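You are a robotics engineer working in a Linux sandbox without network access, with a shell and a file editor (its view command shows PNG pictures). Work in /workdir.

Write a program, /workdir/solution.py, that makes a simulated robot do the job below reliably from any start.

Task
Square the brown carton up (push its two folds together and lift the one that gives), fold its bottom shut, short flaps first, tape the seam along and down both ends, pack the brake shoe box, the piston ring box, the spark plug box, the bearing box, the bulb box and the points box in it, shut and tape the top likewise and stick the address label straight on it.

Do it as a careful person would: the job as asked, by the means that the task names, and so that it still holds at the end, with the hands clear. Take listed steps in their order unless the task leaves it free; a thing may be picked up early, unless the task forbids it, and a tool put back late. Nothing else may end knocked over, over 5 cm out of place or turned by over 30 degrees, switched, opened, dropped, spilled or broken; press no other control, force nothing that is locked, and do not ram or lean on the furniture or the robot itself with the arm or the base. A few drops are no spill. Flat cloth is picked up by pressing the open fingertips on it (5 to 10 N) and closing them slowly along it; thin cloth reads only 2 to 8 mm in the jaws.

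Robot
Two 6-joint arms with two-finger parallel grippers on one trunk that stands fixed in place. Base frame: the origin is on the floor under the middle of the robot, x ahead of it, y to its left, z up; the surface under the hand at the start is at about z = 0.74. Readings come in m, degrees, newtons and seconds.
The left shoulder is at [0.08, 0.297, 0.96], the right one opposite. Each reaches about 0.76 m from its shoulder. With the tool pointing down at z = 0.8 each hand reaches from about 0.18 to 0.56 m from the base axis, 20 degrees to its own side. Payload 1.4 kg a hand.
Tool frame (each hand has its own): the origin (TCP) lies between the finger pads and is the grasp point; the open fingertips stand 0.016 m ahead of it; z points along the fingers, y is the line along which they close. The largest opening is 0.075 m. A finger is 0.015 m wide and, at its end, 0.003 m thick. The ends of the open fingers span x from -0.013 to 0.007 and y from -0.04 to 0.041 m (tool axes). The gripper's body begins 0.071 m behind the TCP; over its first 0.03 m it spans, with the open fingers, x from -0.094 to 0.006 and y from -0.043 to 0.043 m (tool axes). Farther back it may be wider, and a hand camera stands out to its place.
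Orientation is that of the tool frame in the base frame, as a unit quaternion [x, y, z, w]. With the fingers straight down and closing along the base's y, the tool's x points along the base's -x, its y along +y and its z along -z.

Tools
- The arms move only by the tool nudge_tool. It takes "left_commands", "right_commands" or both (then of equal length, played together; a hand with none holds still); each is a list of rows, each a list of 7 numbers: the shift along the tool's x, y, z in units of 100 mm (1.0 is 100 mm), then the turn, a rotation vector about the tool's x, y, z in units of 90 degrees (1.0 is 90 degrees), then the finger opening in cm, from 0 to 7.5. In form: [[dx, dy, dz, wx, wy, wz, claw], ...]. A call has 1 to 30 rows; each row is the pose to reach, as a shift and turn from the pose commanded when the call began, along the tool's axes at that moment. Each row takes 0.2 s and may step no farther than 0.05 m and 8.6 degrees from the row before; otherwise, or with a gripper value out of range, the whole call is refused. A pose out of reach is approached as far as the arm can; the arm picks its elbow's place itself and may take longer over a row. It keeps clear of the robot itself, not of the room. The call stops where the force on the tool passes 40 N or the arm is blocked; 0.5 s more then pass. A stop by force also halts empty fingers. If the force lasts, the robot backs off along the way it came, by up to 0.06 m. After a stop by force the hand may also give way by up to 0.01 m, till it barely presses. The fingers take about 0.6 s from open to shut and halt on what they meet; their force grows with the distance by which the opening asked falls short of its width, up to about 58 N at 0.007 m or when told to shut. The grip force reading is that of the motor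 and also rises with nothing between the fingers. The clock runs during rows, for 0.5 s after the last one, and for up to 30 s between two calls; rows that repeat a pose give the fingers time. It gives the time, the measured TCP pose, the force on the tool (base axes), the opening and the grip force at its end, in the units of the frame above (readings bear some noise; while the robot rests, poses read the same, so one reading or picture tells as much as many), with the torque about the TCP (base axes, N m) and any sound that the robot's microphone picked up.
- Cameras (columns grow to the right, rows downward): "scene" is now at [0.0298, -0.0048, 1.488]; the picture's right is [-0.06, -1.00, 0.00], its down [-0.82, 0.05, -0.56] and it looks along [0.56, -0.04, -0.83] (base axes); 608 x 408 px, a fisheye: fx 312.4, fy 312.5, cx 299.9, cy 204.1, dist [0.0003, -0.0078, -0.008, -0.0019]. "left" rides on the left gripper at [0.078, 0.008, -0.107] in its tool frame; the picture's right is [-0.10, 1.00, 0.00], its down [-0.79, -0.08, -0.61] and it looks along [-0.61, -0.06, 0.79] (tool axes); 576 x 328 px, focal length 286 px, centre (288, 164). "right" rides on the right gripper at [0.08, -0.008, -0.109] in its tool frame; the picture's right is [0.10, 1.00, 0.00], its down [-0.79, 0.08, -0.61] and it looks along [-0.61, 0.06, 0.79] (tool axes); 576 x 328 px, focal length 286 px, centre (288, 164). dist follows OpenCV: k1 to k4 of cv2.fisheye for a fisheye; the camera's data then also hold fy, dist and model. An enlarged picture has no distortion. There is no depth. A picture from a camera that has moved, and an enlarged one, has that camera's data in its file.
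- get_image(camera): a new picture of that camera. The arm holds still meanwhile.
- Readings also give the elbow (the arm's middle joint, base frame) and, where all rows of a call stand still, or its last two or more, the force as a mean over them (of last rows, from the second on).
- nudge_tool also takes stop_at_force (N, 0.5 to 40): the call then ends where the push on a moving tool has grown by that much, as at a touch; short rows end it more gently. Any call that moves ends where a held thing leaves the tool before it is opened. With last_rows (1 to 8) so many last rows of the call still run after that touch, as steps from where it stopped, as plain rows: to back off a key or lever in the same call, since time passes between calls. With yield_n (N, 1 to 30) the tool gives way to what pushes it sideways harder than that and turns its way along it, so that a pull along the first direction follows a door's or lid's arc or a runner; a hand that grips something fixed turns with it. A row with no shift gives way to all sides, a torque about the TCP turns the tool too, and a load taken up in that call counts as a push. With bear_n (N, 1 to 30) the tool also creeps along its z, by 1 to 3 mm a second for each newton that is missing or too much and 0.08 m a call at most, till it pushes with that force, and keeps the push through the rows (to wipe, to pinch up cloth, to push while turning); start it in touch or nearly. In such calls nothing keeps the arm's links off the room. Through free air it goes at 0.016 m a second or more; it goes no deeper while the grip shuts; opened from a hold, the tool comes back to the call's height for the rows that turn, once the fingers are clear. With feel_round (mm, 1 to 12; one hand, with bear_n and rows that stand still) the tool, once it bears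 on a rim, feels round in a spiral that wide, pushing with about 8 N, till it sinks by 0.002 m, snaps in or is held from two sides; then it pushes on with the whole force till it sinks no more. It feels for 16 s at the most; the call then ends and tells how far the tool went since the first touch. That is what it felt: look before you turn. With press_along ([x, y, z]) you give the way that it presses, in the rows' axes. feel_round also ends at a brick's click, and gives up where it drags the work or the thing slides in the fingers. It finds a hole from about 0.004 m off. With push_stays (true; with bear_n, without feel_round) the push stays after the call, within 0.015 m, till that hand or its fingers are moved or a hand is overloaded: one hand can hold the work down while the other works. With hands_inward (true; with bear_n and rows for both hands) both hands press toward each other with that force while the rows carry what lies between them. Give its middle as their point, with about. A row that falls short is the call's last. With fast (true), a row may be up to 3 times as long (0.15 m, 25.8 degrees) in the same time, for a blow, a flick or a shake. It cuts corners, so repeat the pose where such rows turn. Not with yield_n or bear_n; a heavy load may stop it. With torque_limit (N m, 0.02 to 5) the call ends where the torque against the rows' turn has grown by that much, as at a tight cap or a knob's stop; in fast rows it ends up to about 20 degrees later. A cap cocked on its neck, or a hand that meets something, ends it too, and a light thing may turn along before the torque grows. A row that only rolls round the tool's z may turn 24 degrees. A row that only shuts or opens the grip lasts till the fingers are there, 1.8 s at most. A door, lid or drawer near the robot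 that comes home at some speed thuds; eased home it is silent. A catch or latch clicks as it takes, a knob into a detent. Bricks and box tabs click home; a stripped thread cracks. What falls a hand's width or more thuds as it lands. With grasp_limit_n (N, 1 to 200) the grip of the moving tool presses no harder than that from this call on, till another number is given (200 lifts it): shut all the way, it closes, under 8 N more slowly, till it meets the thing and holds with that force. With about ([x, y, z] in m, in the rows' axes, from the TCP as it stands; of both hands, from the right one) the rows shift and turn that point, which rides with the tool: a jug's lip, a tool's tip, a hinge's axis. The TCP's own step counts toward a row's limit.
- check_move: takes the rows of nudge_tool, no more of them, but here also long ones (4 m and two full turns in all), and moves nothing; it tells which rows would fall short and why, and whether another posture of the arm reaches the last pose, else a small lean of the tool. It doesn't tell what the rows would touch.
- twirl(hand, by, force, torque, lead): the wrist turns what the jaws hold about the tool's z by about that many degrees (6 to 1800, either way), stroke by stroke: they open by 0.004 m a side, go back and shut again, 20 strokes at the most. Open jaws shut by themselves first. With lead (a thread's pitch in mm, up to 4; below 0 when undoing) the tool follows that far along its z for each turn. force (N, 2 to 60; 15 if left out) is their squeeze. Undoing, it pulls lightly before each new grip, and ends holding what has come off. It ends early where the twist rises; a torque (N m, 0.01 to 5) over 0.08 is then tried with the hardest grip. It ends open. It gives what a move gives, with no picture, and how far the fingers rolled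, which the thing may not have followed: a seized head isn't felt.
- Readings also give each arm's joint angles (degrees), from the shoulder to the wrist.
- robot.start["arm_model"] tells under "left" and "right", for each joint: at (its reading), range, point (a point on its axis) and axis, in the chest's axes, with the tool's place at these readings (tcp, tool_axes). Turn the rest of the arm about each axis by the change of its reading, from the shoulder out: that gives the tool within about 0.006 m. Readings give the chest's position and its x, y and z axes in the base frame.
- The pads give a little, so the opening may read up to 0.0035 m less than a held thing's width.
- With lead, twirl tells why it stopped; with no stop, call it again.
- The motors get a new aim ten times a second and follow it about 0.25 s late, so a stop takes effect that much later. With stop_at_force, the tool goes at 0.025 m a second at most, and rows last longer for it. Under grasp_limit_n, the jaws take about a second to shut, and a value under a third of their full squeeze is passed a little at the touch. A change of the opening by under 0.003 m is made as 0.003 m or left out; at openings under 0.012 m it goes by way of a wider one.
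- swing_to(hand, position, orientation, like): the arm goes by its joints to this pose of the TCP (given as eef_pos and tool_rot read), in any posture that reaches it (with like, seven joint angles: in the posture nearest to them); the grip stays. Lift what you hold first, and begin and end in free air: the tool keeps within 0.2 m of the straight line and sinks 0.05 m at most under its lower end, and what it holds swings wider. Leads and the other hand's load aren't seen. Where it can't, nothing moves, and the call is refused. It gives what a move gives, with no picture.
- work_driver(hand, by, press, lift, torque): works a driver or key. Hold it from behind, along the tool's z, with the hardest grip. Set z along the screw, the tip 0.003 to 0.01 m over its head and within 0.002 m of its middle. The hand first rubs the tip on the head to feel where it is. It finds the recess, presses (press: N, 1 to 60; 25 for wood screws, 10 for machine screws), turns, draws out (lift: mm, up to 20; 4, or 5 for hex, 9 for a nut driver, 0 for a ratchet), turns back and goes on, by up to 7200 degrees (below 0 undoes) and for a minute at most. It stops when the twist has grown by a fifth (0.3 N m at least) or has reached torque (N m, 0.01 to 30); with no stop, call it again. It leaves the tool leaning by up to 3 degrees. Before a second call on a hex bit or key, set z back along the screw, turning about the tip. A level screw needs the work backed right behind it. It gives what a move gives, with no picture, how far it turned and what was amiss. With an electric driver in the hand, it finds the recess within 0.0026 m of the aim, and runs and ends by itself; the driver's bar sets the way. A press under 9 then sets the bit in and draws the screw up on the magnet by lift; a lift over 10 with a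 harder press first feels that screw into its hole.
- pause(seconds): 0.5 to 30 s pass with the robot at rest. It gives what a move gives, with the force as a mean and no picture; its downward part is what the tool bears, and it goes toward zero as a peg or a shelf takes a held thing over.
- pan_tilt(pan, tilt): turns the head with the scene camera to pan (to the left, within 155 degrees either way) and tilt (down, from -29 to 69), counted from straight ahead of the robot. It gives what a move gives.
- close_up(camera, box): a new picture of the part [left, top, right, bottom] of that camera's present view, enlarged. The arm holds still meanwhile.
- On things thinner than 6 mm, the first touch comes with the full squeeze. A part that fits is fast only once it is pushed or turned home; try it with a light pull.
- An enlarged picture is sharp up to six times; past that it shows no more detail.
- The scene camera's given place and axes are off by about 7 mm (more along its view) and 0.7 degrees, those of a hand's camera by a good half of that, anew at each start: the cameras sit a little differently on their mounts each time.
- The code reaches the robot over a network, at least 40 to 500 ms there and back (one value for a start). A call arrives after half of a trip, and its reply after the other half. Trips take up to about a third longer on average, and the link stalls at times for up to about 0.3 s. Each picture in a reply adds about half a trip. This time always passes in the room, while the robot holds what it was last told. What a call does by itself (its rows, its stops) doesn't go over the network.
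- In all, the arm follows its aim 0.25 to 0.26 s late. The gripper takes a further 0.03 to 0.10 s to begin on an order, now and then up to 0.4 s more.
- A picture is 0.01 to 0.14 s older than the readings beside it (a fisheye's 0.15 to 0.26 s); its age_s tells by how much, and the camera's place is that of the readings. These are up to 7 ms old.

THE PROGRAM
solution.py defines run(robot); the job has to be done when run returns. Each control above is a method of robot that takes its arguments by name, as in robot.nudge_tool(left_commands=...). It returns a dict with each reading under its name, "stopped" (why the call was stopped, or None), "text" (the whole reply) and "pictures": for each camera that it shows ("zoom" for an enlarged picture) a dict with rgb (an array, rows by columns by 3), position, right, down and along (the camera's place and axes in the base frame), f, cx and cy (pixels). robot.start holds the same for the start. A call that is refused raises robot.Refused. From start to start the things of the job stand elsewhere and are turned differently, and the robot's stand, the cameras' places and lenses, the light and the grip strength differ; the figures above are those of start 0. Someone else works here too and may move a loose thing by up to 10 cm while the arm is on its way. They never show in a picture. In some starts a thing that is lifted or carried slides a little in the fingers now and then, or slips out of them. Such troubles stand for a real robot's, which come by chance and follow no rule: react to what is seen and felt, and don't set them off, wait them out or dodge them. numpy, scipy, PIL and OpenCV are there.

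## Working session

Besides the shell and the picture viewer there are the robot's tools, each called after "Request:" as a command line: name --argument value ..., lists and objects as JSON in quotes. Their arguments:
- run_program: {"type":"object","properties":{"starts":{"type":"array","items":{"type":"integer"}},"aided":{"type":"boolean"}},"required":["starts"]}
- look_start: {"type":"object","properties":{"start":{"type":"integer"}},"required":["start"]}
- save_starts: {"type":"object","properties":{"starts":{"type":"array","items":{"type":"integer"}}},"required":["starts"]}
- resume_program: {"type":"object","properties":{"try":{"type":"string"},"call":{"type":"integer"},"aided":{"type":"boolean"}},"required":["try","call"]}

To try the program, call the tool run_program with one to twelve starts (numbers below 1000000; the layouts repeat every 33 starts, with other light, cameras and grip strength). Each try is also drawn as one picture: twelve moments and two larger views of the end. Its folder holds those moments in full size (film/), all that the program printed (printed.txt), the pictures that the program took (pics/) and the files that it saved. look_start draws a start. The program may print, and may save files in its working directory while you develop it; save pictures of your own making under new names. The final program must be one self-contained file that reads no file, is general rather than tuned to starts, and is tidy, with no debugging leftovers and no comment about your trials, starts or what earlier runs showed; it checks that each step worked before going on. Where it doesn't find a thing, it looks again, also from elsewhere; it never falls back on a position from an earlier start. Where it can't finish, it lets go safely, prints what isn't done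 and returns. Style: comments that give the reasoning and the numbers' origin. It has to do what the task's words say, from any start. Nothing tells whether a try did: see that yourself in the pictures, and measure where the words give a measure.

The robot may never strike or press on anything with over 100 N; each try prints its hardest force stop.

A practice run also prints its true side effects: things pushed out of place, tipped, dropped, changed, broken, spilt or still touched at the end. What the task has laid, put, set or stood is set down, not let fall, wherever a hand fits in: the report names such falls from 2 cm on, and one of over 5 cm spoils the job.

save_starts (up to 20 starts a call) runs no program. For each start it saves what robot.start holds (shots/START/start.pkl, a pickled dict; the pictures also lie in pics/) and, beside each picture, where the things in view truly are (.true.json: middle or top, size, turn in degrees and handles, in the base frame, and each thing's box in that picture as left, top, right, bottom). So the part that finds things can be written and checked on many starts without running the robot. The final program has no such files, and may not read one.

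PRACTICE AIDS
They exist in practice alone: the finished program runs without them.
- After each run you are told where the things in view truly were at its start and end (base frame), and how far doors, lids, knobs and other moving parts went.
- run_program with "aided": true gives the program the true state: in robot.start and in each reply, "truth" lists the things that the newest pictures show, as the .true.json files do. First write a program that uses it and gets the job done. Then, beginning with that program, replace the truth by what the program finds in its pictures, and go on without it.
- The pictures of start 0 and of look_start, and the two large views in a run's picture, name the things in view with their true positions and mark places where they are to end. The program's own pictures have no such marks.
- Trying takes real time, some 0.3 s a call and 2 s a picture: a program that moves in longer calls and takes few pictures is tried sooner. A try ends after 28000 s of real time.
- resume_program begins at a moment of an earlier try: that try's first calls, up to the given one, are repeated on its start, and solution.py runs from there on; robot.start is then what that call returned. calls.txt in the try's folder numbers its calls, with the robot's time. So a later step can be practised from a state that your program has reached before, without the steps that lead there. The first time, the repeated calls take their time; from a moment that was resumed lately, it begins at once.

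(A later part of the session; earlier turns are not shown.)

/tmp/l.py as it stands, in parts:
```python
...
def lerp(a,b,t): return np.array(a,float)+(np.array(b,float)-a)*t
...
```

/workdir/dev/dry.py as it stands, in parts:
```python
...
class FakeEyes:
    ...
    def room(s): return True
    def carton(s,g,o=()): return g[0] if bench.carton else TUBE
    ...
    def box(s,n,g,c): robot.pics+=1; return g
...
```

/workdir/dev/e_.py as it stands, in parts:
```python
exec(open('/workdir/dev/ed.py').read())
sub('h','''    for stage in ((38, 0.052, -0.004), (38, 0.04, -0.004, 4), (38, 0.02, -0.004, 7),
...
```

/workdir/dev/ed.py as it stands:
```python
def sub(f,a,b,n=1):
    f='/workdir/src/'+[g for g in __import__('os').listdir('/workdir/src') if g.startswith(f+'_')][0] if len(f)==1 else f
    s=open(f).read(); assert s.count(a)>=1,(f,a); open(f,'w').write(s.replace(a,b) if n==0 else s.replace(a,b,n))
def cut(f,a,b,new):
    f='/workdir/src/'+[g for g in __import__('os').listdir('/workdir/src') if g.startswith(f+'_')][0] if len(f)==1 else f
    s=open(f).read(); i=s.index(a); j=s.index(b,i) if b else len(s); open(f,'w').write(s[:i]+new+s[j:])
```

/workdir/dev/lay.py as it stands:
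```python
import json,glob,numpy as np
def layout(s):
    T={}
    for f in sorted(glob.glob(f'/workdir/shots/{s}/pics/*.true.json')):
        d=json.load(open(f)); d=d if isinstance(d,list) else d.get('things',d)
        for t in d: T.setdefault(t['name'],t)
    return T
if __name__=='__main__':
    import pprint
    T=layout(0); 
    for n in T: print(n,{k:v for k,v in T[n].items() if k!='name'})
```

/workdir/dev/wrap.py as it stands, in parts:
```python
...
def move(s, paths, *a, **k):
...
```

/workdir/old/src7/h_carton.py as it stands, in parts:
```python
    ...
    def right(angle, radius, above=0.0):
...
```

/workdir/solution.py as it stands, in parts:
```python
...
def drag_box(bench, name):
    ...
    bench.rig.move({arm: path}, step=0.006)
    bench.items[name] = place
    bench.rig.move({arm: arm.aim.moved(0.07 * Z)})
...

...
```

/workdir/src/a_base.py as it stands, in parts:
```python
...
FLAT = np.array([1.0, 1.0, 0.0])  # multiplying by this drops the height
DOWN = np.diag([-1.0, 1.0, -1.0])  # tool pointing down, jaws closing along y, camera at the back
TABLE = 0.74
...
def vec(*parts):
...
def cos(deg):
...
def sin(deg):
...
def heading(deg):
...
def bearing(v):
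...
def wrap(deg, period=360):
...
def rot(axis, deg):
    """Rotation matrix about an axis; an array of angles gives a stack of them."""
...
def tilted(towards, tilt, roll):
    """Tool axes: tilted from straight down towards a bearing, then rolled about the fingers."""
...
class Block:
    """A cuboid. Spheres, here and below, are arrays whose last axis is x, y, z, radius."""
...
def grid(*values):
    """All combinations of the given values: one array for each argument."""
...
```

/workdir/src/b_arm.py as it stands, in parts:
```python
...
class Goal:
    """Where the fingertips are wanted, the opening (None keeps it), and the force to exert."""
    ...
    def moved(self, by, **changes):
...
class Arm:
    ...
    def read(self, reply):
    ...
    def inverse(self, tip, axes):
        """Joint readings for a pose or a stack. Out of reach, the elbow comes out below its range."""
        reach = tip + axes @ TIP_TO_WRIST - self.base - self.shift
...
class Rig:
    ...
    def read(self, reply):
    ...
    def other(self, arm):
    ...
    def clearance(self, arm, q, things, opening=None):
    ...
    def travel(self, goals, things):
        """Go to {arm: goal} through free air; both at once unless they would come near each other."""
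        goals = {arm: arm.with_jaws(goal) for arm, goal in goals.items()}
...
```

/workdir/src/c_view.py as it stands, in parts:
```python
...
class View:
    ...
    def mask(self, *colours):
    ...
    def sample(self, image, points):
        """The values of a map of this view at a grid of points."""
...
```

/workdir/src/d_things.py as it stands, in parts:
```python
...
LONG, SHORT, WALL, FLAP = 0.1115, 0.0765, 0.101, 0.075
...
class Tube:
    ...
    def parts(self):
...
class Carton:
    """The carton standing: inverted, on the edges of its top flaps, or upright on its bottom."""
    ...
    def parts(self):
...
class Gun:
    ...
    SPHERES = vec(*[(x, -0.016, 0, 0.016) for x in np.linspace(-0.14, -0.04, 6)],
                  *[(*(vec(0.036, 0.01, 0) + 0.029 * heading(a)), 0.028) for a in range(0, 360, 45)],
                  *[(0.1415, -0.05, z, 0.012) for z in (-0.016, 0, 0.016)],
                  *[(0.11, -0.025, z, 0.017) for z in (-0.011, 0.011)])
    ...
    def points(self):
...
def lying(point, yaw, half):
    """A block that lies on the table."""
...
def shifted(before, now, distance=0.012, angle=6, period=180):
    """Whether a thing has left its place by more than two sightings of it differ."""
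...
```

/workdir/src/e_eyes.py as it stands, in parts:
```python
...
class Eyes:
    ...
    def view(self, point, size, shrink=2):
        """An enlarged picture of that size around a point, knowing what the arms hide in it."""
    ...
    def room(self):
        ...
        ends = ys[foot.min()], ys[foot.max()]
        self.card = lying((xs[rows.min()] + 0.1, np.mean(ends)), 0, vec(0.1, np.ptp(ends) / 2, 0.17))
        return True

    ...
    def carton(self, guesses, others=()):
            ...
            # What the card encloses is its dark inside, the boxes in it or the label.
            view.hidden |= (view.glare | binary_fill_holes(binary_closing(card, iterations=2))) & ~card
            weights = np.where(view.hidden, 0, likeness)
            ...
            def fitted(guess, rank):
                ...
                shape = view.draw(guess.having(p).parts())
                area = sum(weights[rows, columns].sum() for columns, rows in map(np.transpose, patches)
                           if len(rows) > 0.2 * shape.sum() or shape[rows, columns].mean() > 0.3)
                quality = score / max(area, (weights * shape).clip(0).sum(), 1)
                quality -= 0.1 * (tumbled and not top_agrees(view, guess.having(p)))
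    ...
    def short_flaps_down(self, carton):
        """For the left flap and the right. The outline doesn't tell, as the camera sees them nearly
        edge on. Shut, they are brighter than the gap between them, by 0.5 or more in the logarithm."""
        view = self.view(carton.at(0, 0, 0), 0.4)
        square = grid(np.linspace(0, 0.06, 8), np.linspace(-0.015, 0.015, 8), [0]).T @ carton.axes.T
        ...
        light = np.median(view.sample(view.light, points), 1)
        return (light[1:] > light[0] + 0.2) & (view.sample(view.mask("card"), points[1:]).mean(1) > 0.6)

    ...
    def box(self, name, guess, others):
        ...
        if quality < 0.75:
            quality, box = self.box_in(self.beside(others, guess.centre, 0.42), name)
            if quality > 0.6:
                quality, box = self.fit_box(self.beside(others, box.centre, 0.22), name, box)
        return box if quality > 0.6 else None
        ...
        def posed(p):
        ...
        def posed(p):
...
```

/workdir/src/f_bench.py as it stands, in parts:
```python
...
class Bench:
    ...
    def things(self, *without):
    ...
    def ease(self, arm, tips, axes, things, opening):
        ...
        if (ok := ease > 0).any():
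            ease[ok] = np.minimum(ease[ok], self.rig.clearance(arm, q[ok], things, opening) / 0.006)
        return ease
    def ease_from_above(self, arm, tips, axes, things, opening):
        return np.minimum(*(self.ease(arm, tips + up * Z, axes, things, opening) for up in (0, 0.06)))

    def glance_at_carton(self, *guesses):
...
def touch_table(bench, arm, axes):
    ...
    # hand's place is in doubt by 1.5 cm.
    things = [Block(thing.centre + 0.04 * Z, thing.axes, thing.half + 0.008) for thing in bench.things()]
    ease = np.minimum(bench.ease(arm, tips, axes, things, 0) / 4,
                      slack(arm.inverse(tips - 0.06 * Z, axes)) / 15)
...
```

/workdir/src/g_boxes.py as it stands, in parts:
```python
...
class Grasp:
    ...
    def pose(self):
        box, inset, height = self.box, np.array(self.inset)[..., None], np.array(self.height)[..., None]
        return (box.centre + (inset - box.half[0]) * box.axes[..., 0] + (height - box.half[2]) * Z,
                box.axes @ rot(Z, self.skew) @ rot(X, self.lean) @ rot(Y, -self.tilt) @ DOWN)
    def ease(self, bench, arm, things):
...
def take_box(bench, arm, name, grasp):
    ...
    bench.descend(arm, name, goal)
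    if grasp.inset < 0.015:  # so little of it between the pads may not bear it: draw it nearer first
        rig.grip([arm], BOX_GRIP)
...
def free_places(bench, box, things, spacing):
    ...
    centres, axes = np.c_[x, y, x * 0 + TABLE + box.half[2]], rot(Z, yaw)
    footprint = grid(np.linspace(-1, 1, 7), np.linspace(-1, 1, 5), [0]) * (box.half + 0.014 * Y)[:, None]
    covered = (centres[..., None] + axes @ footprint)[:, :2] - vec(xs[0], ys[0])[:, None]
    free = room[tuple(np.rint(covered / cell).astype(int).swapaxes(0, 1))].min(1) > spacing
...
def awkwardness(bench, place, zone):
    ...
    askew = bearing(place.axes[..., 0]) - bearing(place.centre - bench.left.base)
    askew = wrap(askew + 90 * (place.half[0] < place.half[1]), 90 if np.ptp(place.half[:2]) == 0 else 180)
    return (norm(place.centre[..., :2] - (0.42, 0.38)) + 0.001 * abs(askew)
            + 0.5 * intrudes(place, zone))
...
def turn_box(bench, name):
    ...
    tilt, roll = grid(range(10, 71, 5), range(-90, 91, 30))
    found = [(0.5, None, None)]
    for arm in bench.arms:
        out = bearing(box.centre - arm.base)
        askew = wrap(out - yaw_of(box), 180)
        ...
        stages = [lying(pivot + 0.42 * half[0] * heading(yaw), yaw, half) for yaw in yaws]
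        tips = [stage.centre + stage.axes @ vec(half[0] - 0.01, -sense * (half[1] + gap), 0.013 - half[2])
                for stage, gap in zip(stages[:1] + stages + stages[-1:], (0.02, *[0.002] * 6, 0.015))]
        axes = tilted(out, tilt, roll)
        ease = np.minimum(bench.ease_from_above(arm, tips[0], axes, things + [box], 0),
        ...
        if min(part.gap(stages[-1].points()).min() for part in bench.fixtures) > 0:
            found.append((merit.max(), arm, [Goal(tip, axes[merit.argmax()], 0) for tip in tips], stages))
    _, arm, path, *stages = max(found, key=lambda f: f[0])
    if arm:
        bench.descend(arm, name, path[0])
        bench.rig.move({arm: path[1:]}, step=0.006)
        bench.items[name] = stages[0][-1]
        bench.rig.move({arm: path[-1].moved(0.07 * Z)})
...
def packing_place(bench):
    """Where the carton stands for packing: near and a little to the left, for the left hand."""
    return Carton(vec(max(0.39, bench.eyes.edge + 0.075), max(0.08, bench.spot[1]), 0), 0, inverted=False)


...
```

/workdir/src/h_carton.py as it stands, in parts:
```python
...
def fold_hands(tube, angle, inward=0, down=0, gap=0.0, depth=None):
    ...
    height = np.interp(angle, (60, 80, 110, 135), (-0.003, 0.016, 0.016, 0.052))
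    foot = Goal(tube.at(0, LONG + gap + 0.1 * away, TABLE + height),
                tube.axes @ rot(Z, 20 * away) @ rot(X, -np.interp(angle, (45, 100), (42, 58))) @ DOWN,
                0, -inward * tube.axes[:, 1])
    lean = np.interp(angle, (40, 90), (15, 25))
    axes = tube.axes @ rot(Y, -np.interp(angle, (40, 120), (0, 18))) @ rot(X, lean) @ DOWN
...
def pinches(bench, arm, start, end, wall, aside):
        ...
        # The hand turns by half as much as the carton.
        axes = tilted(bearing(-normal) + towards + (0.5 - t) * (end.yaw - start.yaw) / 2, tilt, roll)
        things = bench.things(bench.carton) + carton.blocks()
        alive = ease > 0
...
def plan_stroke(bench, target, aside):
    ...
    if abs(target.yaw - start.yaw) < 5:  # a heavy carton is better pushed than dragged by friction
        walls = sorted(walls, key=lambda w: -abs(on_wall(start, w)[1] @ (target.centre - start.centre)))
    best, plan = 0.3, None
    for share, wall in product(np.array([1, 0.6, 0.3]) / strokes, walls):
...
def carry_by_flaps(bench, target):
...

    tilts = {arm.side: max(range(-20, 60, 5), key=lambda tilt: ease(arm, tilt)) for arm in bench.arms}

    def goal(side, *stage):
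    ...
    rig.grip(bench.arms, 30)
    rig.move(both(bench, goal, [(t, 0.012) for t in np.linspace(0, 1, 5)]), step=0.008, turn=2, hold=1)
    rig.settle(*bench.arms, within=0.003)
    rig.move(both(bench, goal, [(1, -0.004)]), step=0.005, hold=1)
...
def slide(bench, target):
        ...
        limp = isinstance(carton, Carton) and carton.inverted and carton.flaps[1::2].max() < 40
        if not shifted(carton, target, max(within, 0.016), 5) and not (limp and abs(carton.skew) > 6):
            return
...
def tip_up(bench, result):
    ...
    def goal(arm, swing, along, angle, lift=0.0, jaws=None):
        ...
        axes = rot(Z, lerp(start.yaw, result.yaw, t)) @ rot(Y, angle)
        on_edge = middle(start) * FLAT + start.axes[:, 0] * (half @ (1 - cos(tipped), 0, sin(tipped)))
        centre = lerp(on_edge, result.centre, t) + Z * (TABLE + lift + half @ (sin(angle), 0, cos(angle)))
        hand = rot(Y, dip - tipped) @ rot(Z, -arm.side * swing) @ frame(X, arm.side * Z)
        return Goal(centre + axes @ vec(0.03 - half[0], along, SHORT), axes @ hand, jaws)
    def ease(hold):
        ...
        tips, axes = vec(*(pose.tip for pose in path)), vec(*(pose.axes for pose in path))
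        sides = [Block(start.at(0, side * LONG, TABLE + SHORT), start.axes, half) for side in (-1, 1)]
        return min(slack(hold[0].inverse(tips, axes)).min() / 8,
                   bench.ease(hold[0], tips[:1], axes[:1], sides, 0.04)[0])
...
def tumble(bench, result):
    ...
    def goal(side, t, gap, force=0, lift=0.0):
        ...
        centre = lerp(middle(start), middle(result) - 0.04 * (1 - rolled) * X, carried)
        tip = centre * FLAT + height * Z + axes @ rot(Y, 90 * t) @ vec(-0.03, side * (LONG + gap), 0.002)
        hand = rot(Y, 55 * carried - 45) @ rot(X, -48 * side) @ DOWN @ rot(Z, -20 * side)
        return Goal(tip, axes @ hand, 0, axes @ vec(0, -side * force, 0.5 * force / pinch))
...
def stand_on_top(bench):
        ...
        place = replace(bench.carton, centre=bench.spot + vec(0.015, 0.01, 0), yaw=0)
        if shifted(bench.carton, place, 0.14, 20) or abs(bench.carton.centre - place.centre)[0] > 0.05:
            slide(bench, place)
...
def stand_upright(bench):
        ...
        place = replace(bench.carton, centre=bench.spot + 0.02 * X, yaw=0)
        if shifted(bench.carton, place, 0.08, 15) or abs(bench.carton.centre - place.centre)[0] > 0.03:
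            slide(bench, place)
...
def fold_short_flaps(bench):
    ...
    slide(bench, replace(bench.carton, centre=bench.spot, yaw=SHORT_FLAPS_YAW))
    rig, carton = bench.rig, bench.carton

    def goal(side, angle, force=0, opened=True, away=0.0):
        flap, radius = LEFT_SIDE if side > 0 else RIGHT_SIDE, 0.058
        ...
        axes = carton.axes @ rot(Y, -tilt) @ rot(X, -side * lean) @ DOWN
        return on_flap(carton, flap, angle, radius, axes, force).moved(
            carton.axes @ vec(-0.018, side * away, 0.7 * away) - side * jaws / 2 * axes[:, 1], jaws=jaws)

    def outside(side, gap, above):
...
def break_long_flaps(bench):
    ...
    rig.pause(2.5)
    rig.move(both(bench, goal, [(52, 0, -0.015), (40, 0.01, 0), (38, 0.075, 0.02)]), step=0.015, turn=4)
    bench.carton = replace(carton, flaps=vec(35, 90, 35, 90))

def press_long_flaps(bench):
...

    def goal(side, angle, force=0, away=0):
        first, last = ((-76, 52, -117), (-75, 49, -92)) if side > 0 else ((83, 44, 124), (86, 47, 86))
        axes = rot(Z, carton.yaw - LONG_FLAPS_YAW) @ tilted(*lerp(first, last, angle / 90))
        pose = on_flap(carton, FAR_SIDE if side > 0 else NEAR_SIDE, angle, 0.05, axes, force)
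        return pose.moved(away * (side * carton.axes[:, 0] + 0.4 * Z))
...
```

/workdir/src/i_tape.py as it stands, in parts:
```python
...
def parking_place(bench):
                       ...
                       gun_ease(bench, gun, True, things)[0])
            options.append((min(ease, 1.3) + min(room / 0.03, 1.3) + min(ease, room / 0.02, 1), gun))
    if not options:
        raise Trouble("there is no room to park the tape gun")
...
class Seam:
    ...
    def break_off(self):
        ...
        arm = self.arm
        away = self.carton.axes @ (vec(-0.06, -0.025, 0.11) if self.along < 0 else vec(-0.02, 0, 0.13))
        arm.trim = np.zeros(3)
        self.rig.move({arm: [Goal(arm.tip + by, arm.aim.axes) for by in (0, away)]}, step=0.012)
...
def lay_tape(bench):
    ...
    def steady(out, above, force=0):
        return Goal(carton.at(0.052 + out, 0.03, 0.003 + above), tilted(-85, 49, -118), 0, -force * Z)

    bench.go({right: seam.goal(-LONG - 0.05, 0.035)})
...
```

```bash
cd /workdir/dev; cp -r ../src /tmp/src_before; cat > s2.py <<'EOF'
exec(open('/workdir/dev/ed.py').read())
sub('b','"""Joint readings for a pose or a stack. Out of reach, the elbow comes out below its range."""','"""Joint readings for a pose or a stack. Out of reach, the elbow is below its range."""')
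sub('b','"""Go to {arm: goal} through free air; both at once unless they would come near each other."""','"""Go to {arm: goal} through free air; both at once unless they would come too close."""')
sub('d','''                  *[(*(vec(0.036, 0.01, 0) + 0.029 * heading(a)), 0.028) for a in range(0, 360, 45)],''',
'''                  *[(*(vec(0.036, 0.01, 0) + 0.029 * heading(a)), 0.028)
                    for a in range(0, 360, 45)],''')
sub('e','''        self.card = lying((xs[rows.min()] + 0.1, np.mean(ends)), 0, vec(0.1, np.ptp(ends) / 2, 0.17))''',
'''        self.card = lying((xs[rows.min()] + 0.1, np.mean(ends)), 0,
                          vec(0.1, np.ptp(ends) / 2, 0.17))''')
sub('e','''            view.hidden |= (view.glare | binary_fill_holes(binary_closing(card, iterations=2))) & ~card''',
'''            enclosed = binary_fill_holes(binary_closing(card, iterations=2))
            view.hidden |= (view.glare | enclosed) & ~card''')
sub('e','''                area = sum(weights[rows, columns].sum() for columns, rows in map(np.transpose, patches)
''','''                area = sum(weights[rows, columns].sum()
                           for columns, rows in map(np.transpose, patches)
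''')
sub('e','''        """For the left flap and the right. The outline doesn't tell, as the camera sees them nearly
        edge on. Shut, they are brighter than the gap between them, by 0.5 or more in the logarithm."""''',
'''        """For the left flap and the right. The outline doesn't tell, as the camera sees them
        nearly edge on. Shut, they are brighter than the gap between them: by 0.5 or more in the
        logarithm."""''')
sub('e','''        return (light[1:] > light[0] + 0.2) & (view.sample(view.mask("card"), points[1:]).mean(1) > 0.6)''',
'''        card = view.sample(view.mask("card"), points[1:]).mean(1)
        return (light[1:] > light[0] + 0.2) & (card > 0.6)''')
sub('f','''            ease[ok] = np.minimum(ease[ok], self.rig.clearance(arm, q[ok], things, opening) / 0.006)''','''            ease[ok] = np.minimum(ease[ok], self.rig.clearance(arm, q[ok], things, opening) / 0.006)''')
sub('f','''        return np.minimum(*(self.ease(arm, tips + up * Z, axes, things, opening) for up in (0, 0.06)))''',
'''        return np.minimum(*(self.ease(arm, tips + up * Z, axes, things, opening)
                            for up in (0, 0.06)))''')
sub('f','''    things = [Block(thing.centre + 0.04 * Z, thing.axes, thing.half + 0.008) for thing in bench.things()]''',
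'''    things = [Block(thing.centre + 0.04 * Z, thing.axes, thing.half + 0.008)
              for thing in bench.things()]''')
sub('g','''        box, inset, height = self.box, np.array(self.inset)[..., None], np.array(self.height)[..., None]
''','''        box = self.box
        inset, height = np.array(self.inset)[..., None], np.array(self.height)[..., None]
''')
sub('g','# so little of it between the pads may not bear it: draw it nearer first','# so short a hold may not bear it: draw it nearer first')
sub('g','''    footprint = grid(np.linspace(-1, 1, 7), np.linspace(-1, 1, 5), [0]) * (box.half + 0.014 * Y)[:, None]
''','''    lattice = grid(np.linspace(-1, 1, 7), np.linspace(-1, 1, 5), [0])
    footprint = lattice * (box.half + 0.014 * Y)[:, None]
''')
sub('g','''    askew = wrap(askew + 90 * (place.half[0] < place.half[1]), 90 if np.ptp(place.half[:2]) == 0 else 180)
''','''    length, width = place.half[:2]
    askew = wrap(askew + 90 * (length < width), 90 if length == width else 180)
''')
sub('g','''        tips = [stage.centre + stage.axes @ vec(half[0] - 0.01, -sense * (half[1] + gap), 0.013 - half[2])
                for stage, gap in zip(stages[:1] + stages + stages[-1:], (0.02, *[0.002] * 6, 0.015))]
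''','''        touch = vec(half[0] - 0.01, -sense * half[1], 0.013 - half[2])
        tips = [stage.centre + stage.axes @ (touch - sense * gap * Y) for stage, gap in
                zip(stages[:1] + stages + stages[-1:], (0.02, *[0.002] * 6, 0.015))]
''')
sub('g','''    found = [(0.5, None, None)]
    for arm in bench.arms:
        out = bearing''','''    found = [(0.5, None, None, None)]
    for arm in bench.arms:
        out = bearing''')
sub('g','''            found.append((merit.max(), arm, [Goal(tip, axes[merit.argmax()], 0) for tip in tips], stages))
    _, arm, path, *stages = max(found, key=lambda f: f[0])
''','''            path = [Goal(tip, axes[merit.argmax()], 0) for tip in tips]
            found.append((merit.max(), arm, path, stages[-1]))
    _, arm, path, place = max(found, key=lambda f: f[0])
''')
sub('g','bench.items[name] = stages[0][-1]','bench.items[name] = place')
sub('g','''    return Carton(vec(max(0.39, bench.eyes.edge + 0.075), max(0.08, bench.spot[1]), 0), 0, inverted=False)
''','''    centre = vec(max(0.39, bench.eyes.edge + 0.075), max(0.08, bench.spot[1]), 0)
    return Carton(centre, 0, inverted=False)
''')
sub('h','''    foot = Goal(tube.at(0, LONG + gap + 0.1 * away, TABLE + height),
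                tube.axes @ rot(Z, 20 * away) @ rot(X, -np.interp(angle, (45, 100), (42, 58))) @ DOWN,
                0, -inward * tube.axes[:, 1])
''','''    slant = np.interp(angle, (45, 100), (42, 58))
    foot = Goal(tube.at(0, LONG + gap + 0.1 * away, TABLE + height),
                tube.axes @ rot(Z, 20 * away) @ rot(X, -slant) @ DOWN, 0, -inward * tube.axes[:, 1])
''')
sub('h','''        axes = tilted(bearing(-normal) + towards + (0.5 - t) * (end.yaw - start.yaw) / 2, tilt, roll)
''','''        ahead = bearing(-normal) + (0.5 - t) * (end.yaw - start.yaw) / 2
        axes = tilted(ahead + towards, tilt, roll)
''')
sub('h','''        walls = sorted(walls, key=lambda w: -abs(on_wall(start, w)[1] @ (target.centre - start.centre)))
''','''        way = target.centre - start.centre
        walls = sorted(walls, key=lambda wall: -abs(on_wall(start, wall)[1] @ way))
''')
sub('h','''    tilts = {arm.side: max(range(-20, 60, 5), key=lambda tilt: ease(arm, tilt)) for arm in bench.arms}''',
'''    tilts = {arm.side: max(range(-20, 60, 5), key=lambda tilt: ease(arm, tilt))
             for arm in bench.arms}''')
sub('h','''    rig.move(both(bench, goal, [(t, 0.012) for t in np.linspace(0, 1, 5)]), step=0.008, turn=2, hold=1)''',
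'''    rig.move(both(bench, goal, [(t, 0.012) for t in np.linspace(0, 1, 5)]),
             step=0.008, turn=2, hold=1)''')
sub('h','''        if not shifted(carton, target, max(within, 0.016), 5) and not (limp and abs(carton.skew) > 6):''',
'''        if not (shifted(carton, target, max(within, 0.016), 5) or limp and abs(carton.skew) > 6):''')
sub('h','''        on_edge = middle(start) * FLAT + start.axes[:, 0] * (half @ (1 - cos(tipped), 0, sin(tipped)))
        centre = lerp(on_edge, result.centre, t) + Z * (TABLE + lift + half @ (sin(angle), 0, cos(angle)))
''','''        advance = half @ (1 - cos(tipped), 0, sin(tipped))
        height = TABLE + lift + half @ (sin(angle), 0, cos(angle))
        on_edge = middle(start) * FLAT + advance * start.axes[:, 0]
        centre = lerp(on_edge, result.centre, t) + height * Z
''')
sub('h','''        sides = [Block(start.at(0, side * LONG, TABLE + SHORT), start.axes, half) for side in (-1, 1)]''',
'''        sides = [Block(start.at(0, side * LONG, TABLE + SHORT), start.axes, half)
                 for side in (-1, 1)]''')
sub('h','''        tip = centre * FLAT + height * Z + axes @ rot(Y, 90 * t) @ vec(-0.03, side * (LONG + gap), 0.002)
''','''        held = axes @ rot(Y, 90 * t) @ vec(-0.03, side * (LONG + gap), 0.002)
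        tip = centre * FLAT + height * Z + held
''')
sub('h','''        if shifted(bench.carton, place, 0.14, 20) or abs(bench.carton.centre - place.centre)[0] > 0.05:''',
'''        if (shifted(bench.carton, place, 0.14, 20)
                or abs(bench.carton.centre - place.centre)[0] > 0.05):''')
sub('h','''        if shifted(bench.carton, place, 0.08, 15) or abs(bench.carton.centre - place.centre)[0] > 0.03:''',
'''        if (shifted(bench.carton, place, 0.08, 15)
                or abs(bench.carton.centre - place.centre)[0] > 0.03):''')
sub('h','''        return on_flap(carton, flap, angle, radius, axes, force).moved(
            carton.axes @ vec(-0.018, side * away, 0.7 * away) - side * jaws / 2 * axes[:, 1], jaws=jaws)
''','''        offset = carton.axes @ vec(-0.018, side * away, 0.7 * away) - side * jaws / 2 * axes[:, 1]
        return on_flap(carton, flap, angle, radius, axes, force).moved(offset, jaws=jaws)
''')
sub('h','''    rig.move(both(bench, goal, [(52, 0, -0.015), (40, 0.01, 0), (38, 0.075, 0.02)]), step=0.015, turn=4)''',
'''    rig.move(both(bench, goal, [(52, 0, -0.015), (40, 0.01, 0), (38, 0.075, 0.02)]),
             step=0.015, turn=4)''')
sub('h','''    def goal(side, angle, force=0, away=0):
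        first, last = ((-76, 52, -117), (-75, 49, -92)) if side > 0 else ((83, 44, 124), (86, 47, 86))
        axes = rot(Z, carton.yaw - LONG_FLAPS_YAW) @ tilted(*lerp(first, last, angle / 90))
''','''    # For each hand, at an open flap and at a shut one: the slants that leave the joints most room.
    slants = {1: ((-76, 52, -117), (-75, 49, -92)), -1: ((83, 44, 124), (86, 47, 86))}

    def goal(side, angle, force=0, away=0):
        axes = rot(Z, carton.yaw - LONG_FLAPS_YAW) @ tilted(*lerp(*slants[side], angle / 90))
''')
sub('h','''    rig, carton = bench.rig, bench.carton

    # For each hand''','''    rig, carton = bench.rig, bench.carton
    # For each hand''')
sub('i','''            options.append((min(ease, 1.3) + min(room / 0.03, 1.3) + min(ease, room / 0.02, 1), gun))
''','''            merit = min(ease, 1.3) + min(room / 0.03, 1.3) + min(ease, room / 0.02, 1)
            options.append((merit, gun))
''')
sub('i','''        away = self.carton.axes @ (vec(-0.06, -0.025, 0.11) if self.along < 0 else vec(-0.02, 0, 0.13))
''','''        away = self.carton.axes @ ((-0.06, -0.025, 0.11) if self.along < 0 else (-0.02, 0, 0.13))
''')
sub('i','''        return Goal(carton.at(0.052 + out, 0.03, 0.003 + above), tilted(-85, 49, -118), 0, -force * Z)''',
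'''        return Goal(carton.at(0.052 + out, 0.03, 0.003 + above), tilted(-85, 49, -118), 0,
                    -force * Z)''')
EOF
python s2.py; cd ../src; awk 'length>100 {print FILENAME":"FNR":"length}' *.py | tr '\n' ' '; cd ../dev; Q=1 timeout 500 python dry.py 0 17 21 | tail -20
```

```text
e_eyes.py:285:101 g_boxes.py:167:101    putting the tape gun back  {} >0.49,-0.30
== start 17 0.343 -0.483
   making room  {} l:bul(-2,35) >0.38,0.36 l:bea(-2,22) >0.49,0.44 l:pis(-2,22) >0.46,0.53
   standing it on its top  {'lean': (3, 'left', [0.53, 0.02, 1.03], 'miss 0')}
   folding the long bottom flaps  {'arms': 0.005}
   taping the bottom  {'arms': 0.007} >0.46,-0.30 >0.46,-0.30
   packing the boxes  {'lean': (14, 'left', [0.4, 0.1, 0.96], 'miss 0'), 'lspa': -0.012} l:bul(10,20) l:poi(20,18) l:bra(56,40,l-7,s0) >0.43,0.33 l:bra(10,26) TURN spa l:spa(56,40) >0.41,0.36 l:spa(20,22) l:bea(0,20) l:pis(0,20)
   folding the long top flaps  {'arms': 0.005}
   taping the top  {'arms': 0.008} >0.46,-0.30
   sticking on the label  {'rfeeder': -0.036}
   putting the tape gun back  {} >0.59,-0.25
== start 21 0.293 -0.433
   making room  {'lpoi': -0.012} l:spa(-2,40) >0.44,0.48 l:poi(34,14) >0.41,0.53
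   folding the long bottom flaps  {'arms': 0.005}
   taping the bottom  {'arms': 0.008} >0.45,-0.26 >0.45,-0.26
   packing the boxes  {'lean': (11, 'left', [0.36, 0.1, 0.96], 'miss 0')} l:bul(10,20) l:poi(20,18) l:spa(20,22) l:bra(54,40) >0.42,0.38 l:bra(10,26) l:bea(42,22) >0.42,0.38 l:bea(0,20) l:pis(30,28) >0.42,0.38 l:pis(0,20)
   folding the long top flaps  {'arms': 0.005}
   taping the top  {'arms': 0.008} >0.45,-0.26
   sticking on the label  {'rfeeder': -0.036, 'rgun': -0.0}
   putting the tape gun back  {} >0.54,-0.20
```

```bash
cd /workdir/src; sed -n 285p e_eyes.py; sed -n 166,168p g_boxes.py; cat ../dev/mk.py
```

```text
        p, score = view.fit(weights, lambda p: posed(p).parts(), (*roll[:2], yaw), (0.005, 0.005, 3))
    def cost(place):
        return awkwardness(bench, place, zone) + 0.3 * (not packing_grasp(bench, name, place, later))

"""mk.py [last|+n] [run:first ...]: build solution.py with the wrapper; 'final' builds it plain"""
import os,sys,glob,pickle,zlib,base64
src=''.join(open(f).read() for f in sorted(glob.glob('/workdir/src/[a-w]_*.py'))); a=sys.argv[1:]
if a[:1]!=['final']:
    last=a[0] if a else '99'; sts={}
    for x in a[1:]:
        run,first=x.split(':'); first,_,at=first.partition('@'); first=int(first); d=sorted(glob.glob(f'/workdir/runs/{run}*'))[0]
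        ck=pickle.load(open(f'{d}/ck{first:02d}.pkl','rb'))
        t=[float(l.split()[1]) for l in open(d+'/log.txt') if f'===== {first} ' in l][0]
        if at:
            f=open(d+'/eyes.pkl','rb')
            while (r:=pickle.load(f))['n']<int(at): pass
            ck=(r['n'],r['state']); t=[float(l.split()[1]) for l in open(d+'/log.txt') if l.split()[:1]==[str(r['n'])]][0]
        sts[t]=(first,first+int(last) if last[0]=='+' else int(last),base64.b64encode(zlib.compress(pickle.dumps(ck))).decode()); print(os.path.basename(d),'resume at call',ck[0])
    if os.environ.get('X'): src+=open(os.environ['X']).read()
    src+=f'\nTRACE={os.environ.get("TRACE","").split()}\nFIRST,LAST,TRIES,STATES=0,{int(last)},{os.environ.get("TR",0)},{sts!r}\n'+open('/workdir/dev/wrap.py').read()
open('/workdir/solution.py','w').write(src); compile(src,'s','exec')
```

```bash
cd /workdir/dev; cat > s2.py <<'EOF'
exec(open('/workdir/dev/ed.py').read())
sub('e','''lambda p: posed(p).parts(), (*roll[:2], yaw), (0.005, 0.005, 3))''','''lambda p: posed(p).parts(), (*roll[:2], yaw),
                            (0.005, 0.005, 3))''')
sub('g','''        return awkwardness(bench, place, zone) + 0.3 * (not packing_grasp(bench, name, place, later))
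''','''        packable = packing_grasp(bench, name, place, later)
        return awkwardness(bench, place, zone) + 0.3 * (not packable)
''')
EOF
python s2.py; python mk.py 99; cat wrap.py | head -70
```

```text
# ================================================================ development wrapper
import pickle, base64, zlib, time, traceback
np.set_printoptions(precision=3, suppress=True, linewidth=220)
class D: trace = False; n = 0; t = 0; truth = {}; fresh = {}; log = open('log.txt', 'w', buffering=1); views = []; rec = open('eyes.pkl', 'wb'); bench = None; last = None
def note(*a): print('%3d %6.1f' % (D.n, D.t), *a, file=D.log)
def freeze(o):
    if isinstance(o, Arm) and freeze.deep: return ('@arm', o.name)
    if type(o).__name__ in ('Goal', 'Load', 'Block', 'Tube', 'Carton', 'Gun'): return ('@', type(o).__name__, freeze(vars(o)))
    if isinstance(o, dict): return {k: freeze(v) for k, v in o.items()}
    if isinstance(o, (list, tuple)): return [freeze(v) for v in o]
    return o
freeze.deep = True
def thaw(o):
    if isinstance(o, tuple) and o[0] == '@': return globals()[o[1]](**thaw(o[2]))
    if isinstance(o, dict): return {k: thaw(v) for k, v in o.items()}
    if isinstance(o, list): return [thaw(v) for v in o]
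    return o
def parts_of(b): return {'bench': b, 'eyes': b.eyes, 'left': b.left, 'right': b.right}
def snapshot(b): return {k: freeze({n: v for n, v in vars(o).items() if n not in ('rig', 'eyes', 'left', 'right', 'arms', 'head')}) for k, o in parts_of(b).items()}
class Proxy:
    def __init__(s, r): s.r = r; s.start = r.start; s.Refused = r.Refused
    def __getattr__(s, name):
        def call(**k):
            rep = getattr(s.r, name)(**k)
            if name == 'check_move': return rep
            D.n += 1; D.t = rep.get('t', D.t); D.last = rep
            D.fresh = {t['name']: t for t in rep.get('truth') or []}; D.truth.update(D.fresh)
            x = [l for l in rep['text'].split('\n') if l.startswith(('heard', 'stopped')) or 'reach' in l]
            if rep['stopped'] or x: note('   !', rep['stopped'] or '', *[l[:150] for l in x])
            return rep
        return call
def true_carton():
    T = D.truth; t = T.get('brown carton')
    if not t: return ''
    o = 'T%s y%d t%d' % (np.array(t['centre']), wrap(t['yaw'] + 90 - 45, 180) + 45, t['tilt'])
    if t['tilt'] > 80:
        y = t['yaw'] + 90; c = vec(*t['centre']) + heading(y) * SHORT; o = 'T%s y%d t%d' % (c, wrap(y - 45, 180) + 45, t['tilt'])
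    return o + ' ' + ' '.join(''.join(w[0] for w in n.split()[2:]) + '=%.0f' % v['now'] for n, v in sorted(T.items()) if n.startswith('brown carton') and 'now' in v and abs(v['now']) > 3 and (n.endswith('flap') or 'right' in n))
def true_roller(rig):
    T = D.truth; g = D.fresh.get('red tape gun')
    if not (g and rig.right.load and rig.right.load.name == GUN): return ''
    if 'brown carton' not in T: return ''
    a = vec(*T['brown carton']['centre']); u = heading(T['brown carton']['yaw'])
    if 'brown carton back wall' in D.fresh and 'brown carton' in D.fresh: D.across = vec(*T['brown carton back wall']['centre']) - a
    b = a + getattr(D, 'across', 0)
    if u[0] > 0: u = -u
    mid = (a + b) / 2 + Z * WALL / 2; c = vec(*g['centre']); v = vec(*g['handles'][0]) - c
    lean = np.degrees(np.arctan2(v @ u, v[2]) - np.arctan2(0.016, 0.094))
    along = (c - mid) @ u + 0.05 * cos(lean) - 0.1415 * sin(lean); up = (c - mid)[2] - 0.05 * sin(lean) - 0.1415 * cos(lean)
    if not hasattr(D, 'mid0') or D.mid0 is None: D.mid0 = mid
    return 'ROLLER %.0f,%.0f/%.0f m%.0f' % (along * 1e3, up * 1e3, lean, (mid - D.mid0) @ u * 1e3)
def overlay(v, parts, name):
    im = cv2.resize(v.picture['rgb'], v.shape[::-1], interpolation=cv2.INTER_AREA)[..., ::-1].copy()
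    im[v.hidden] = im[v.hidden] // 2 + np.uint8([60, 0, 0])
    for p in parts: cv2.drawContours(im, cv2.findContours(v.draw([p]), 0, 1)[0], -1, (0, 255, 0))
    cv2.imwrite('o%03d_%s.jpg' % (D.n, name), im)
def watch(cls, name, after):
    f = getattr(cls, name)
    def g(s, *a, **k):
        D.views = []; r = f(s, *a, **k)
        try:
            after(s, r, *a)
            pickle.dump(dict(n=D.n, name=name, args=freeze(a), result=freeze(r) if name != 'fingertip' else None, views=[v[:2] for v in D.views], state=snapshot(D.bench), truth=dict(D.truth)), D.rec); D.rec.flush()
        except Exception: note(traceback.format_exc())
        return r
    setattr(cls, name, g)
_view = Eyes.view
def view(s, *a, **k):
```

Request:
run_program --starts '[87,88,89,90,91,92,93,94,95,96,97,98]' --aided false

```text
start 87: the program ran to its end; ended at 2012 s after 1271 calls; force stops 0; side effects: none; picture: runs/131_start87/film.png
truly, at the start (base frame, m): brown carton middle [0.478, 0.155, 0.742], turned -90.0 degrees; brake shoe box middle [0.607, 0.514, 0.758], turned 86.0 degrees; brown carton inside top [0.433, 0.155, 0.818], turned -90.0 degrees; piston ring box middle [0.657, 0.238, 0.749], turned 84.0 degrees; spark plug box middle [0.489, 0.457, 0.753], turned -58.0 degrees; bearing box middle [0.698, 0.428, 0.751], turned 22.0 degrees; bulb box middle [0.361, 0.434, 0.759], turned -78.0 degrees; points box middle [0.658, 0.156, 0.752], turned 68.0 degrees; address label middle [0.593, -0.325, 0.815], turned -90.0 degrees; brown carton back bottom flap middle [0.389, 0.005, 0.751], turned to 0.0 degrees (shut 90.0, open 0.0); brown carton left bottom flap middle [0.393, 0.19, 0.748], turned to 0.0 degrees (shut 90.0, open 0.0); brown carton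 front bottom flap middle [0.389, 0.155, 0.742], turned to 0.0 degrees (shut 90.0, open 0.0); brown carton back wall middle [0.478, 0.005, 0.751], turned to 178.0 degrees (shut 90.0, open 0.0); brown carton left wall middle [0.478, 0.19, 0.748], turned to 2.0 degrees (shut 90.0, open 0.0); brown carton back top flap middle [0.567, 0.005, 0.751], turned to 0.0 degrees (shut 90.0, open 0.0); brown carton left top flap middle [0.563, 0.19, 0.748], turned to 0.0 degrees (shut 90.0, open 0.0)
truly, at the end (base frame, m): brown carton middle [0.39, 0.093, 0.792], turned 31.0 degrees; brake shoe box middle [0.457, 0.04, 0.764], turned 127.0 degrees; brown carton inside top [0.43, 0.027, 0.748], turned 31.0 degrees; piston ring box middle [0.437, 0.024, 0.814], turned -154.0 degrees; spark plug box middle [0.501, 0.064, 0.76], turned 116.0 degrees; bearing box middle [0.441, 0.011, 0.794], turned 123.0 degrees; bulb box middle [0.419, 0.001, 0.765], turned -55.0 degrees; points box middle [0.374, -0.028, 0.759], turned 132.0 degrees; address label middle [0.443, 0.001, 0.845], turned -60.0 degrees; label feeder middle [0.619, -0.325, 0.777], turned -90.0 degrees; red tape gun middle [0.511, -0.198, 0.769], turned 4.0 degrees; brown carton back top flap middle [0.453, -0.004, 0.843], turned to 90.3 degrees (shut 90.0, open 0.0); brown carton left top flap middle [0.368, -0.01, 0.839], turned to 90.6 degrees (shut 90.0, open 0.0); brown carton back wall middle [0.473, -0.037, 0.792], turned to 91.1 degrees (shut 90.0, open 0.0); brown carton right top flap middle [0.495, 0.066, 0.839], turned to 90.0 degrees (shut 90.0, open 0.0); brown carton front top flap middle [0.41, 0.06, 0.843], turned to 90.3 degrees (shut 90.0, open 0.0)
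truly, parts that move: brown carton back bottom flap turns from 90 (shut) to 0 (open) degrees: 0 at the start, -5.5 to 90.5 on the way, 90 at the end; brown carton left bottom flap turns from 90 (shut) to 0 (open) degrees: 0 at the start, 0 to 155.7 on the way, 89.7 at the end; brown carton front bottom flap turns from 90 (shut) to 0 (open) degrees: 0 at the start, 0 to 90.5 on the way, 90 at the end; brown carton back wall turns from 90 (shut) to 0 (open) degrees: 178 at the start, 45 to 178 on the way, 91.1 at the end; brown carton left wall turns from 90 (shut) to 0 (open) degrees: 2 at the start, 2 to 135 on the way, 88.9 at the end; brown carton back top flap turns from 90 (shut) to 0 (open) degrees: 0 at the start, 0 to 90.4 on the way, 90.3 at the end; brown carton left top flap turns from 90 (shut) to 0 (open) degrees: 0 at the start, 0 to 152.3 on the way, 90.6 at the end; brown carton front top flap turns from 90 (shut) to 0 (open) degrees: 0 at the start, -0.7 to 90.4 on the way, 90.3 at the end
the hand does not get down to the brake shoe box; trying again
the hand does not get down to the brake shoe box; trying again
the hand does not get down to the brake shoe box; trying again
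the hand does not get down to the brake shoe box; trying again
the bearing box is not in the hand; trying again
the bearing box is not in the hand; trying again
the bearing box is not in the hand; trying again
the bearing box is not in the hand; trying again
the bearing box is not in the hand; trying again
Done.
calls 1271 t 2012.2 real 1847

start 88: the program ran to its end; ended at 1521 s after 789 calls; force stops 0; side effects: none; picture: runs/131_start88/film.png
truly, at the start (base frame, m): brown carton middle [0.319, 0.085, 0.742], turned -75.0 degrees; brake shoe box middle [0.649, 0.408, 0.758], turned 173.0 degrees; brown carton inside top [0.276, 0.074, 0.818], turned -75.0 degrees; piston ring box middle [0.537, 0.207, 0.749], turned 67.0 degrees; spark plug box middle [0.365, 0.541, 0.753], turned -7.0 degrees; bearing box middle [0.284, 0.26, 0.751], turned -162.0 degrees; bulb box middle [0.415, 0.354, 0.759], turned 10.0 degrees; points box middle [0.269, 0.44, 0.752], turned 112.0 degrees; address label middle [0.621, -0.344, 0.815], turned -73.0 degrees; brown carton back bottom flap middle [0.274, -0.083, 0.751], turned to 0.0 degrees (shut 90.0, open 0.0); brown carton back wall middle [0.359, -0.059, 0.751], turned to 178.0 degrees (shut 90.0, open 0.0); brown carton front bottom flap middle [0.234, 0.062, 0.742], turned to 0.0 degrees (shut 90.0, open 0.0); brown carton left bottom flap middle [0.228, 0.097, 0.748], turned to 0.0 degrees (shut 90.0, open 0.0); brown carton left wall middle [0.31, 0.119, 0.748], turned to 2.0 degrees (shut 90.0, open 0.0); brown carton back top flap middle [0.445, -0.036, 0.751], turned to 0.0 degrees (shut 90.0, open 0.0); brown carton front top flap middle [0.405, 0.109, 0.742], turned to 0.0 degrees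 (shut 90.0, open 0.0)
truly, at the end (base frame, m): brown carton middle [0.368, 0.072, 0.792], turned 48.0 degrees; brake shoe box middle [0.45, 0.036, 0.764], turned -39.0 degrees; brown carton inside top [0.426, 0.021, 0.748], turned 48.0 degrees; piston ring box middle [0.444, 0.008, 0.814], turned -38.0 degrees; spark plug box middle [0.492, 0.069, 0.76], turned 129.0 degrees; bearing box middle [0.445, 0.005, 0.794], turned 51.0 degrees; bulb box middle [0.425, -0.009, 0.765], turned 139.0 degrees; points box middle [0.397, -0.053, 0.759], turned -41.0 degrees; address label middle [0.446, 0.001, 0.845], turned -43.0 degrees; red tape gun middle [0.397, -0.274, 0.769], turned 9.0 degrees; label feeder middle [0.646, -0.337, 0.777], turned -73.0 degrees; brown carton left top flap middle [0.378, -0.031, 0.839], turned to 90.8 degrees (shut 90.0, open 0.0); brown carton back top flap middle [0.459, 0.0, 0.843], turned to 90.3 degrees (shut 90.0, open 0.0); brown carton left wall middle [0.354, -0.061, 0.792], turned to 87.6 degrees (shut 90.0, open 0.0); brown carton back wall middle [0.487, -0.026, 0.792], turned to 92.4 degrees (shut 90.0, open 0.0)
truly, parts that move: brown carton back bottom flap turns from 90 (shut) to 0 (open) degrees: 0 at the start, -3.7 to 90.4 on the way, 90 at the end; brown carton back wall turns from 90 (shut) to 0 (open) degrees: 178 at the start, 45 to 178 on the way, 92.4 at the end; brown carton front bottom flap turns from 90 (shut) to 0 (open) degrees: 0 at the start, -4.9 to 90.4 on the way, 90 at the end; brown carton left bottom flap turns from 90 (shut) to 0 (open) degrees: 0 at the start, 0 to 156.1 on the way, 89.7 at the end; brown carton left wall turns from 90 (shut) to 0 (open) degrees: 2 at the start, 2 to 135 on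 the way, 87.6 at the end; brown carton back top flap turns from 90 (shut) to 0 (open) degrees: 0 at the start, 0 to 90.4 on the way, 90.3 at the end; brown carton front top flap turns from 90 (shut) to 0 (open) degrees: 0 at the start, -0.7 to 90.3 on the way, 90.2 at the end; brown carton left top flap turns from 90 (shut) to 0 (open) degrees: 0 at the start, 0 to 152.5 on the way, 90.8 at the end
Done.
calls 789 t 1521.1 real 1473

start 89: the program ran to its end; ended at 1614 s after 826 calls; force stops 0; side effects: none; picture: runs/131_start89/film.png
truly, at the start (base frame, m): brown carton middle [0.364, -0.021, 0.742], turned -66.0 degrees; brake shoe box middle [0.528, 0.284, 0.758], turned -68.0 degrees; brown carton inside top [0.323, -0.04, 0.818], turned -66.0 degrees; piston ring box middle [0.589, 0.019, 0.749], turned 91.0 degrees; spark plug box middle [0.338, 0.355, 0.753], turned 114.0 degrees; bearing box middle [0.624, -0.1, 0.751], turned 37.0 degrees; bulb box middle [0.645, 0.292, 0.759], turned -71.0 degrees; points box middle [0.591, 0.107, 0.752], turned -120.0 degrees; address label middle [0.531, -0.531, 0.815], turned -88.0 degrees; brown carton back bottom flap middle [0.345, -0.194, 0.751], turned to 0.0 degrees (shut 90.0, open 0.0); brown carton front bottom flap middle [0.283, -0.058, 0.742], turned to 0.0 degrees (shut 90.0, open 0.0); brown carton left bottom flap middle [0.272, -0.024, 0.748], turned to 0.0 degrees (shut 90.0, open 0.0); brown carton back wall middle [0.426, -0.158, 0.751], turned to 178.0 degrees (shut 90.0, open 0.0); brown carton left wall middle [0.349, 0.011, 0.748], turned to 2.0 degrees (shut 90.0, open 0.0); brown carton back top flap middle [0.507, -0.121, 0.751], turned to 0.0 degrees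 (shut 90.0, open 0.0); brown carton left top flap middle [0.426, 0.046, 0.748], turned to 0.0 degrees (shut 90.0, open 0.0)
truly, at the end (base frame, m): brown carton middle [0.371, 0.078, 0.792], turned 48.0 degrees; brake shoe box middle [0.459, 0.045, 0.764], turned 141.0 degrees; brown carton inside top [0.428, 0.027, 0.748], turned 48.0 degrees; piston ring box middle [0.453, 0.009, 0.814], turned 140.0 degrees; spark plug box middle [0.494, 0.079, 0.76], turned -47.0 degrees; bearing box middle [0.454, 0.007, 0.794], turned 141.0 degrees; bulb box middle [0.433, -0.004, 0.765], turned -40.0 degrees; points box middle [0.402, -0.047, 0.759], turned 147.0 degrees; address label middle [0.446, 0.008, 0.845], turned -44.0 degrees; red tape gun middle [0.44, -0.383, 0.769], turned 8.0 degrees; brown carton left top flap middle [0.38, -0.024, 0.839], turned to 90.8 degrees (shut 90.0, open 0.0); steel plate middle [0.543, 0.54, 0.753], turned -60.0 degrees; plate rest middle [0.468, 0.54, 0.746], turned -90.0 degrees; steel plate middle [0.393, 0.54, 0.753], turned -80.0 degrees; brown carton back top flap middle [0.461, 0.006, 0.843], turned to 90.2 degrees (shut 90.0, open 0.0); label feeder middle [0.556, -0.53, 0.777], turned -88.0 degrees
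truly, parts that move: brown carton back bottom flap turns from 90 (shut) to 0 (open) degrees: 0 at the start, -3.8 to 90.3 on the way, 90 at the end; brown carton front bottom flap turns from 90 (shut) to 0 (open) degrees: 0 at the start, -0.8 to 90.3 on the way, 90 at the end; brown carton left bottom flap turns from 90 (shut) to 0 (open) degrees: 0 at the start, 0 to 151.3 on the way, 89.7 at the end; brown carton back wall turns from 90 (shut) to 0 (open) degrees: 178 at the start, 45 to 178 on the way, 92.6 at the end; brown carton left wall turns from 90 (shut) to 0 (open) degrees: 2 at the start, 2 to 135 on the way, 87.4 at the end; brown carton back top flap turns from 90 (shut) to 0 (open) degrees: 0 at the start, -0.9 to 90.3 on the way, 90.2 at the end; brown carton left top flap turns from 90 (shut) to 0 (open) degrees: 0 at the start, 0 to 152.5 on the way, 90.8 at the end; brown carton front top flap turns from 90 (shut) to 0 (open) degrees: 0 at the start, -0.5 to 90.3 on the way, 90.2 at the end
Done.
calls 826 t 1613.3 real 1550

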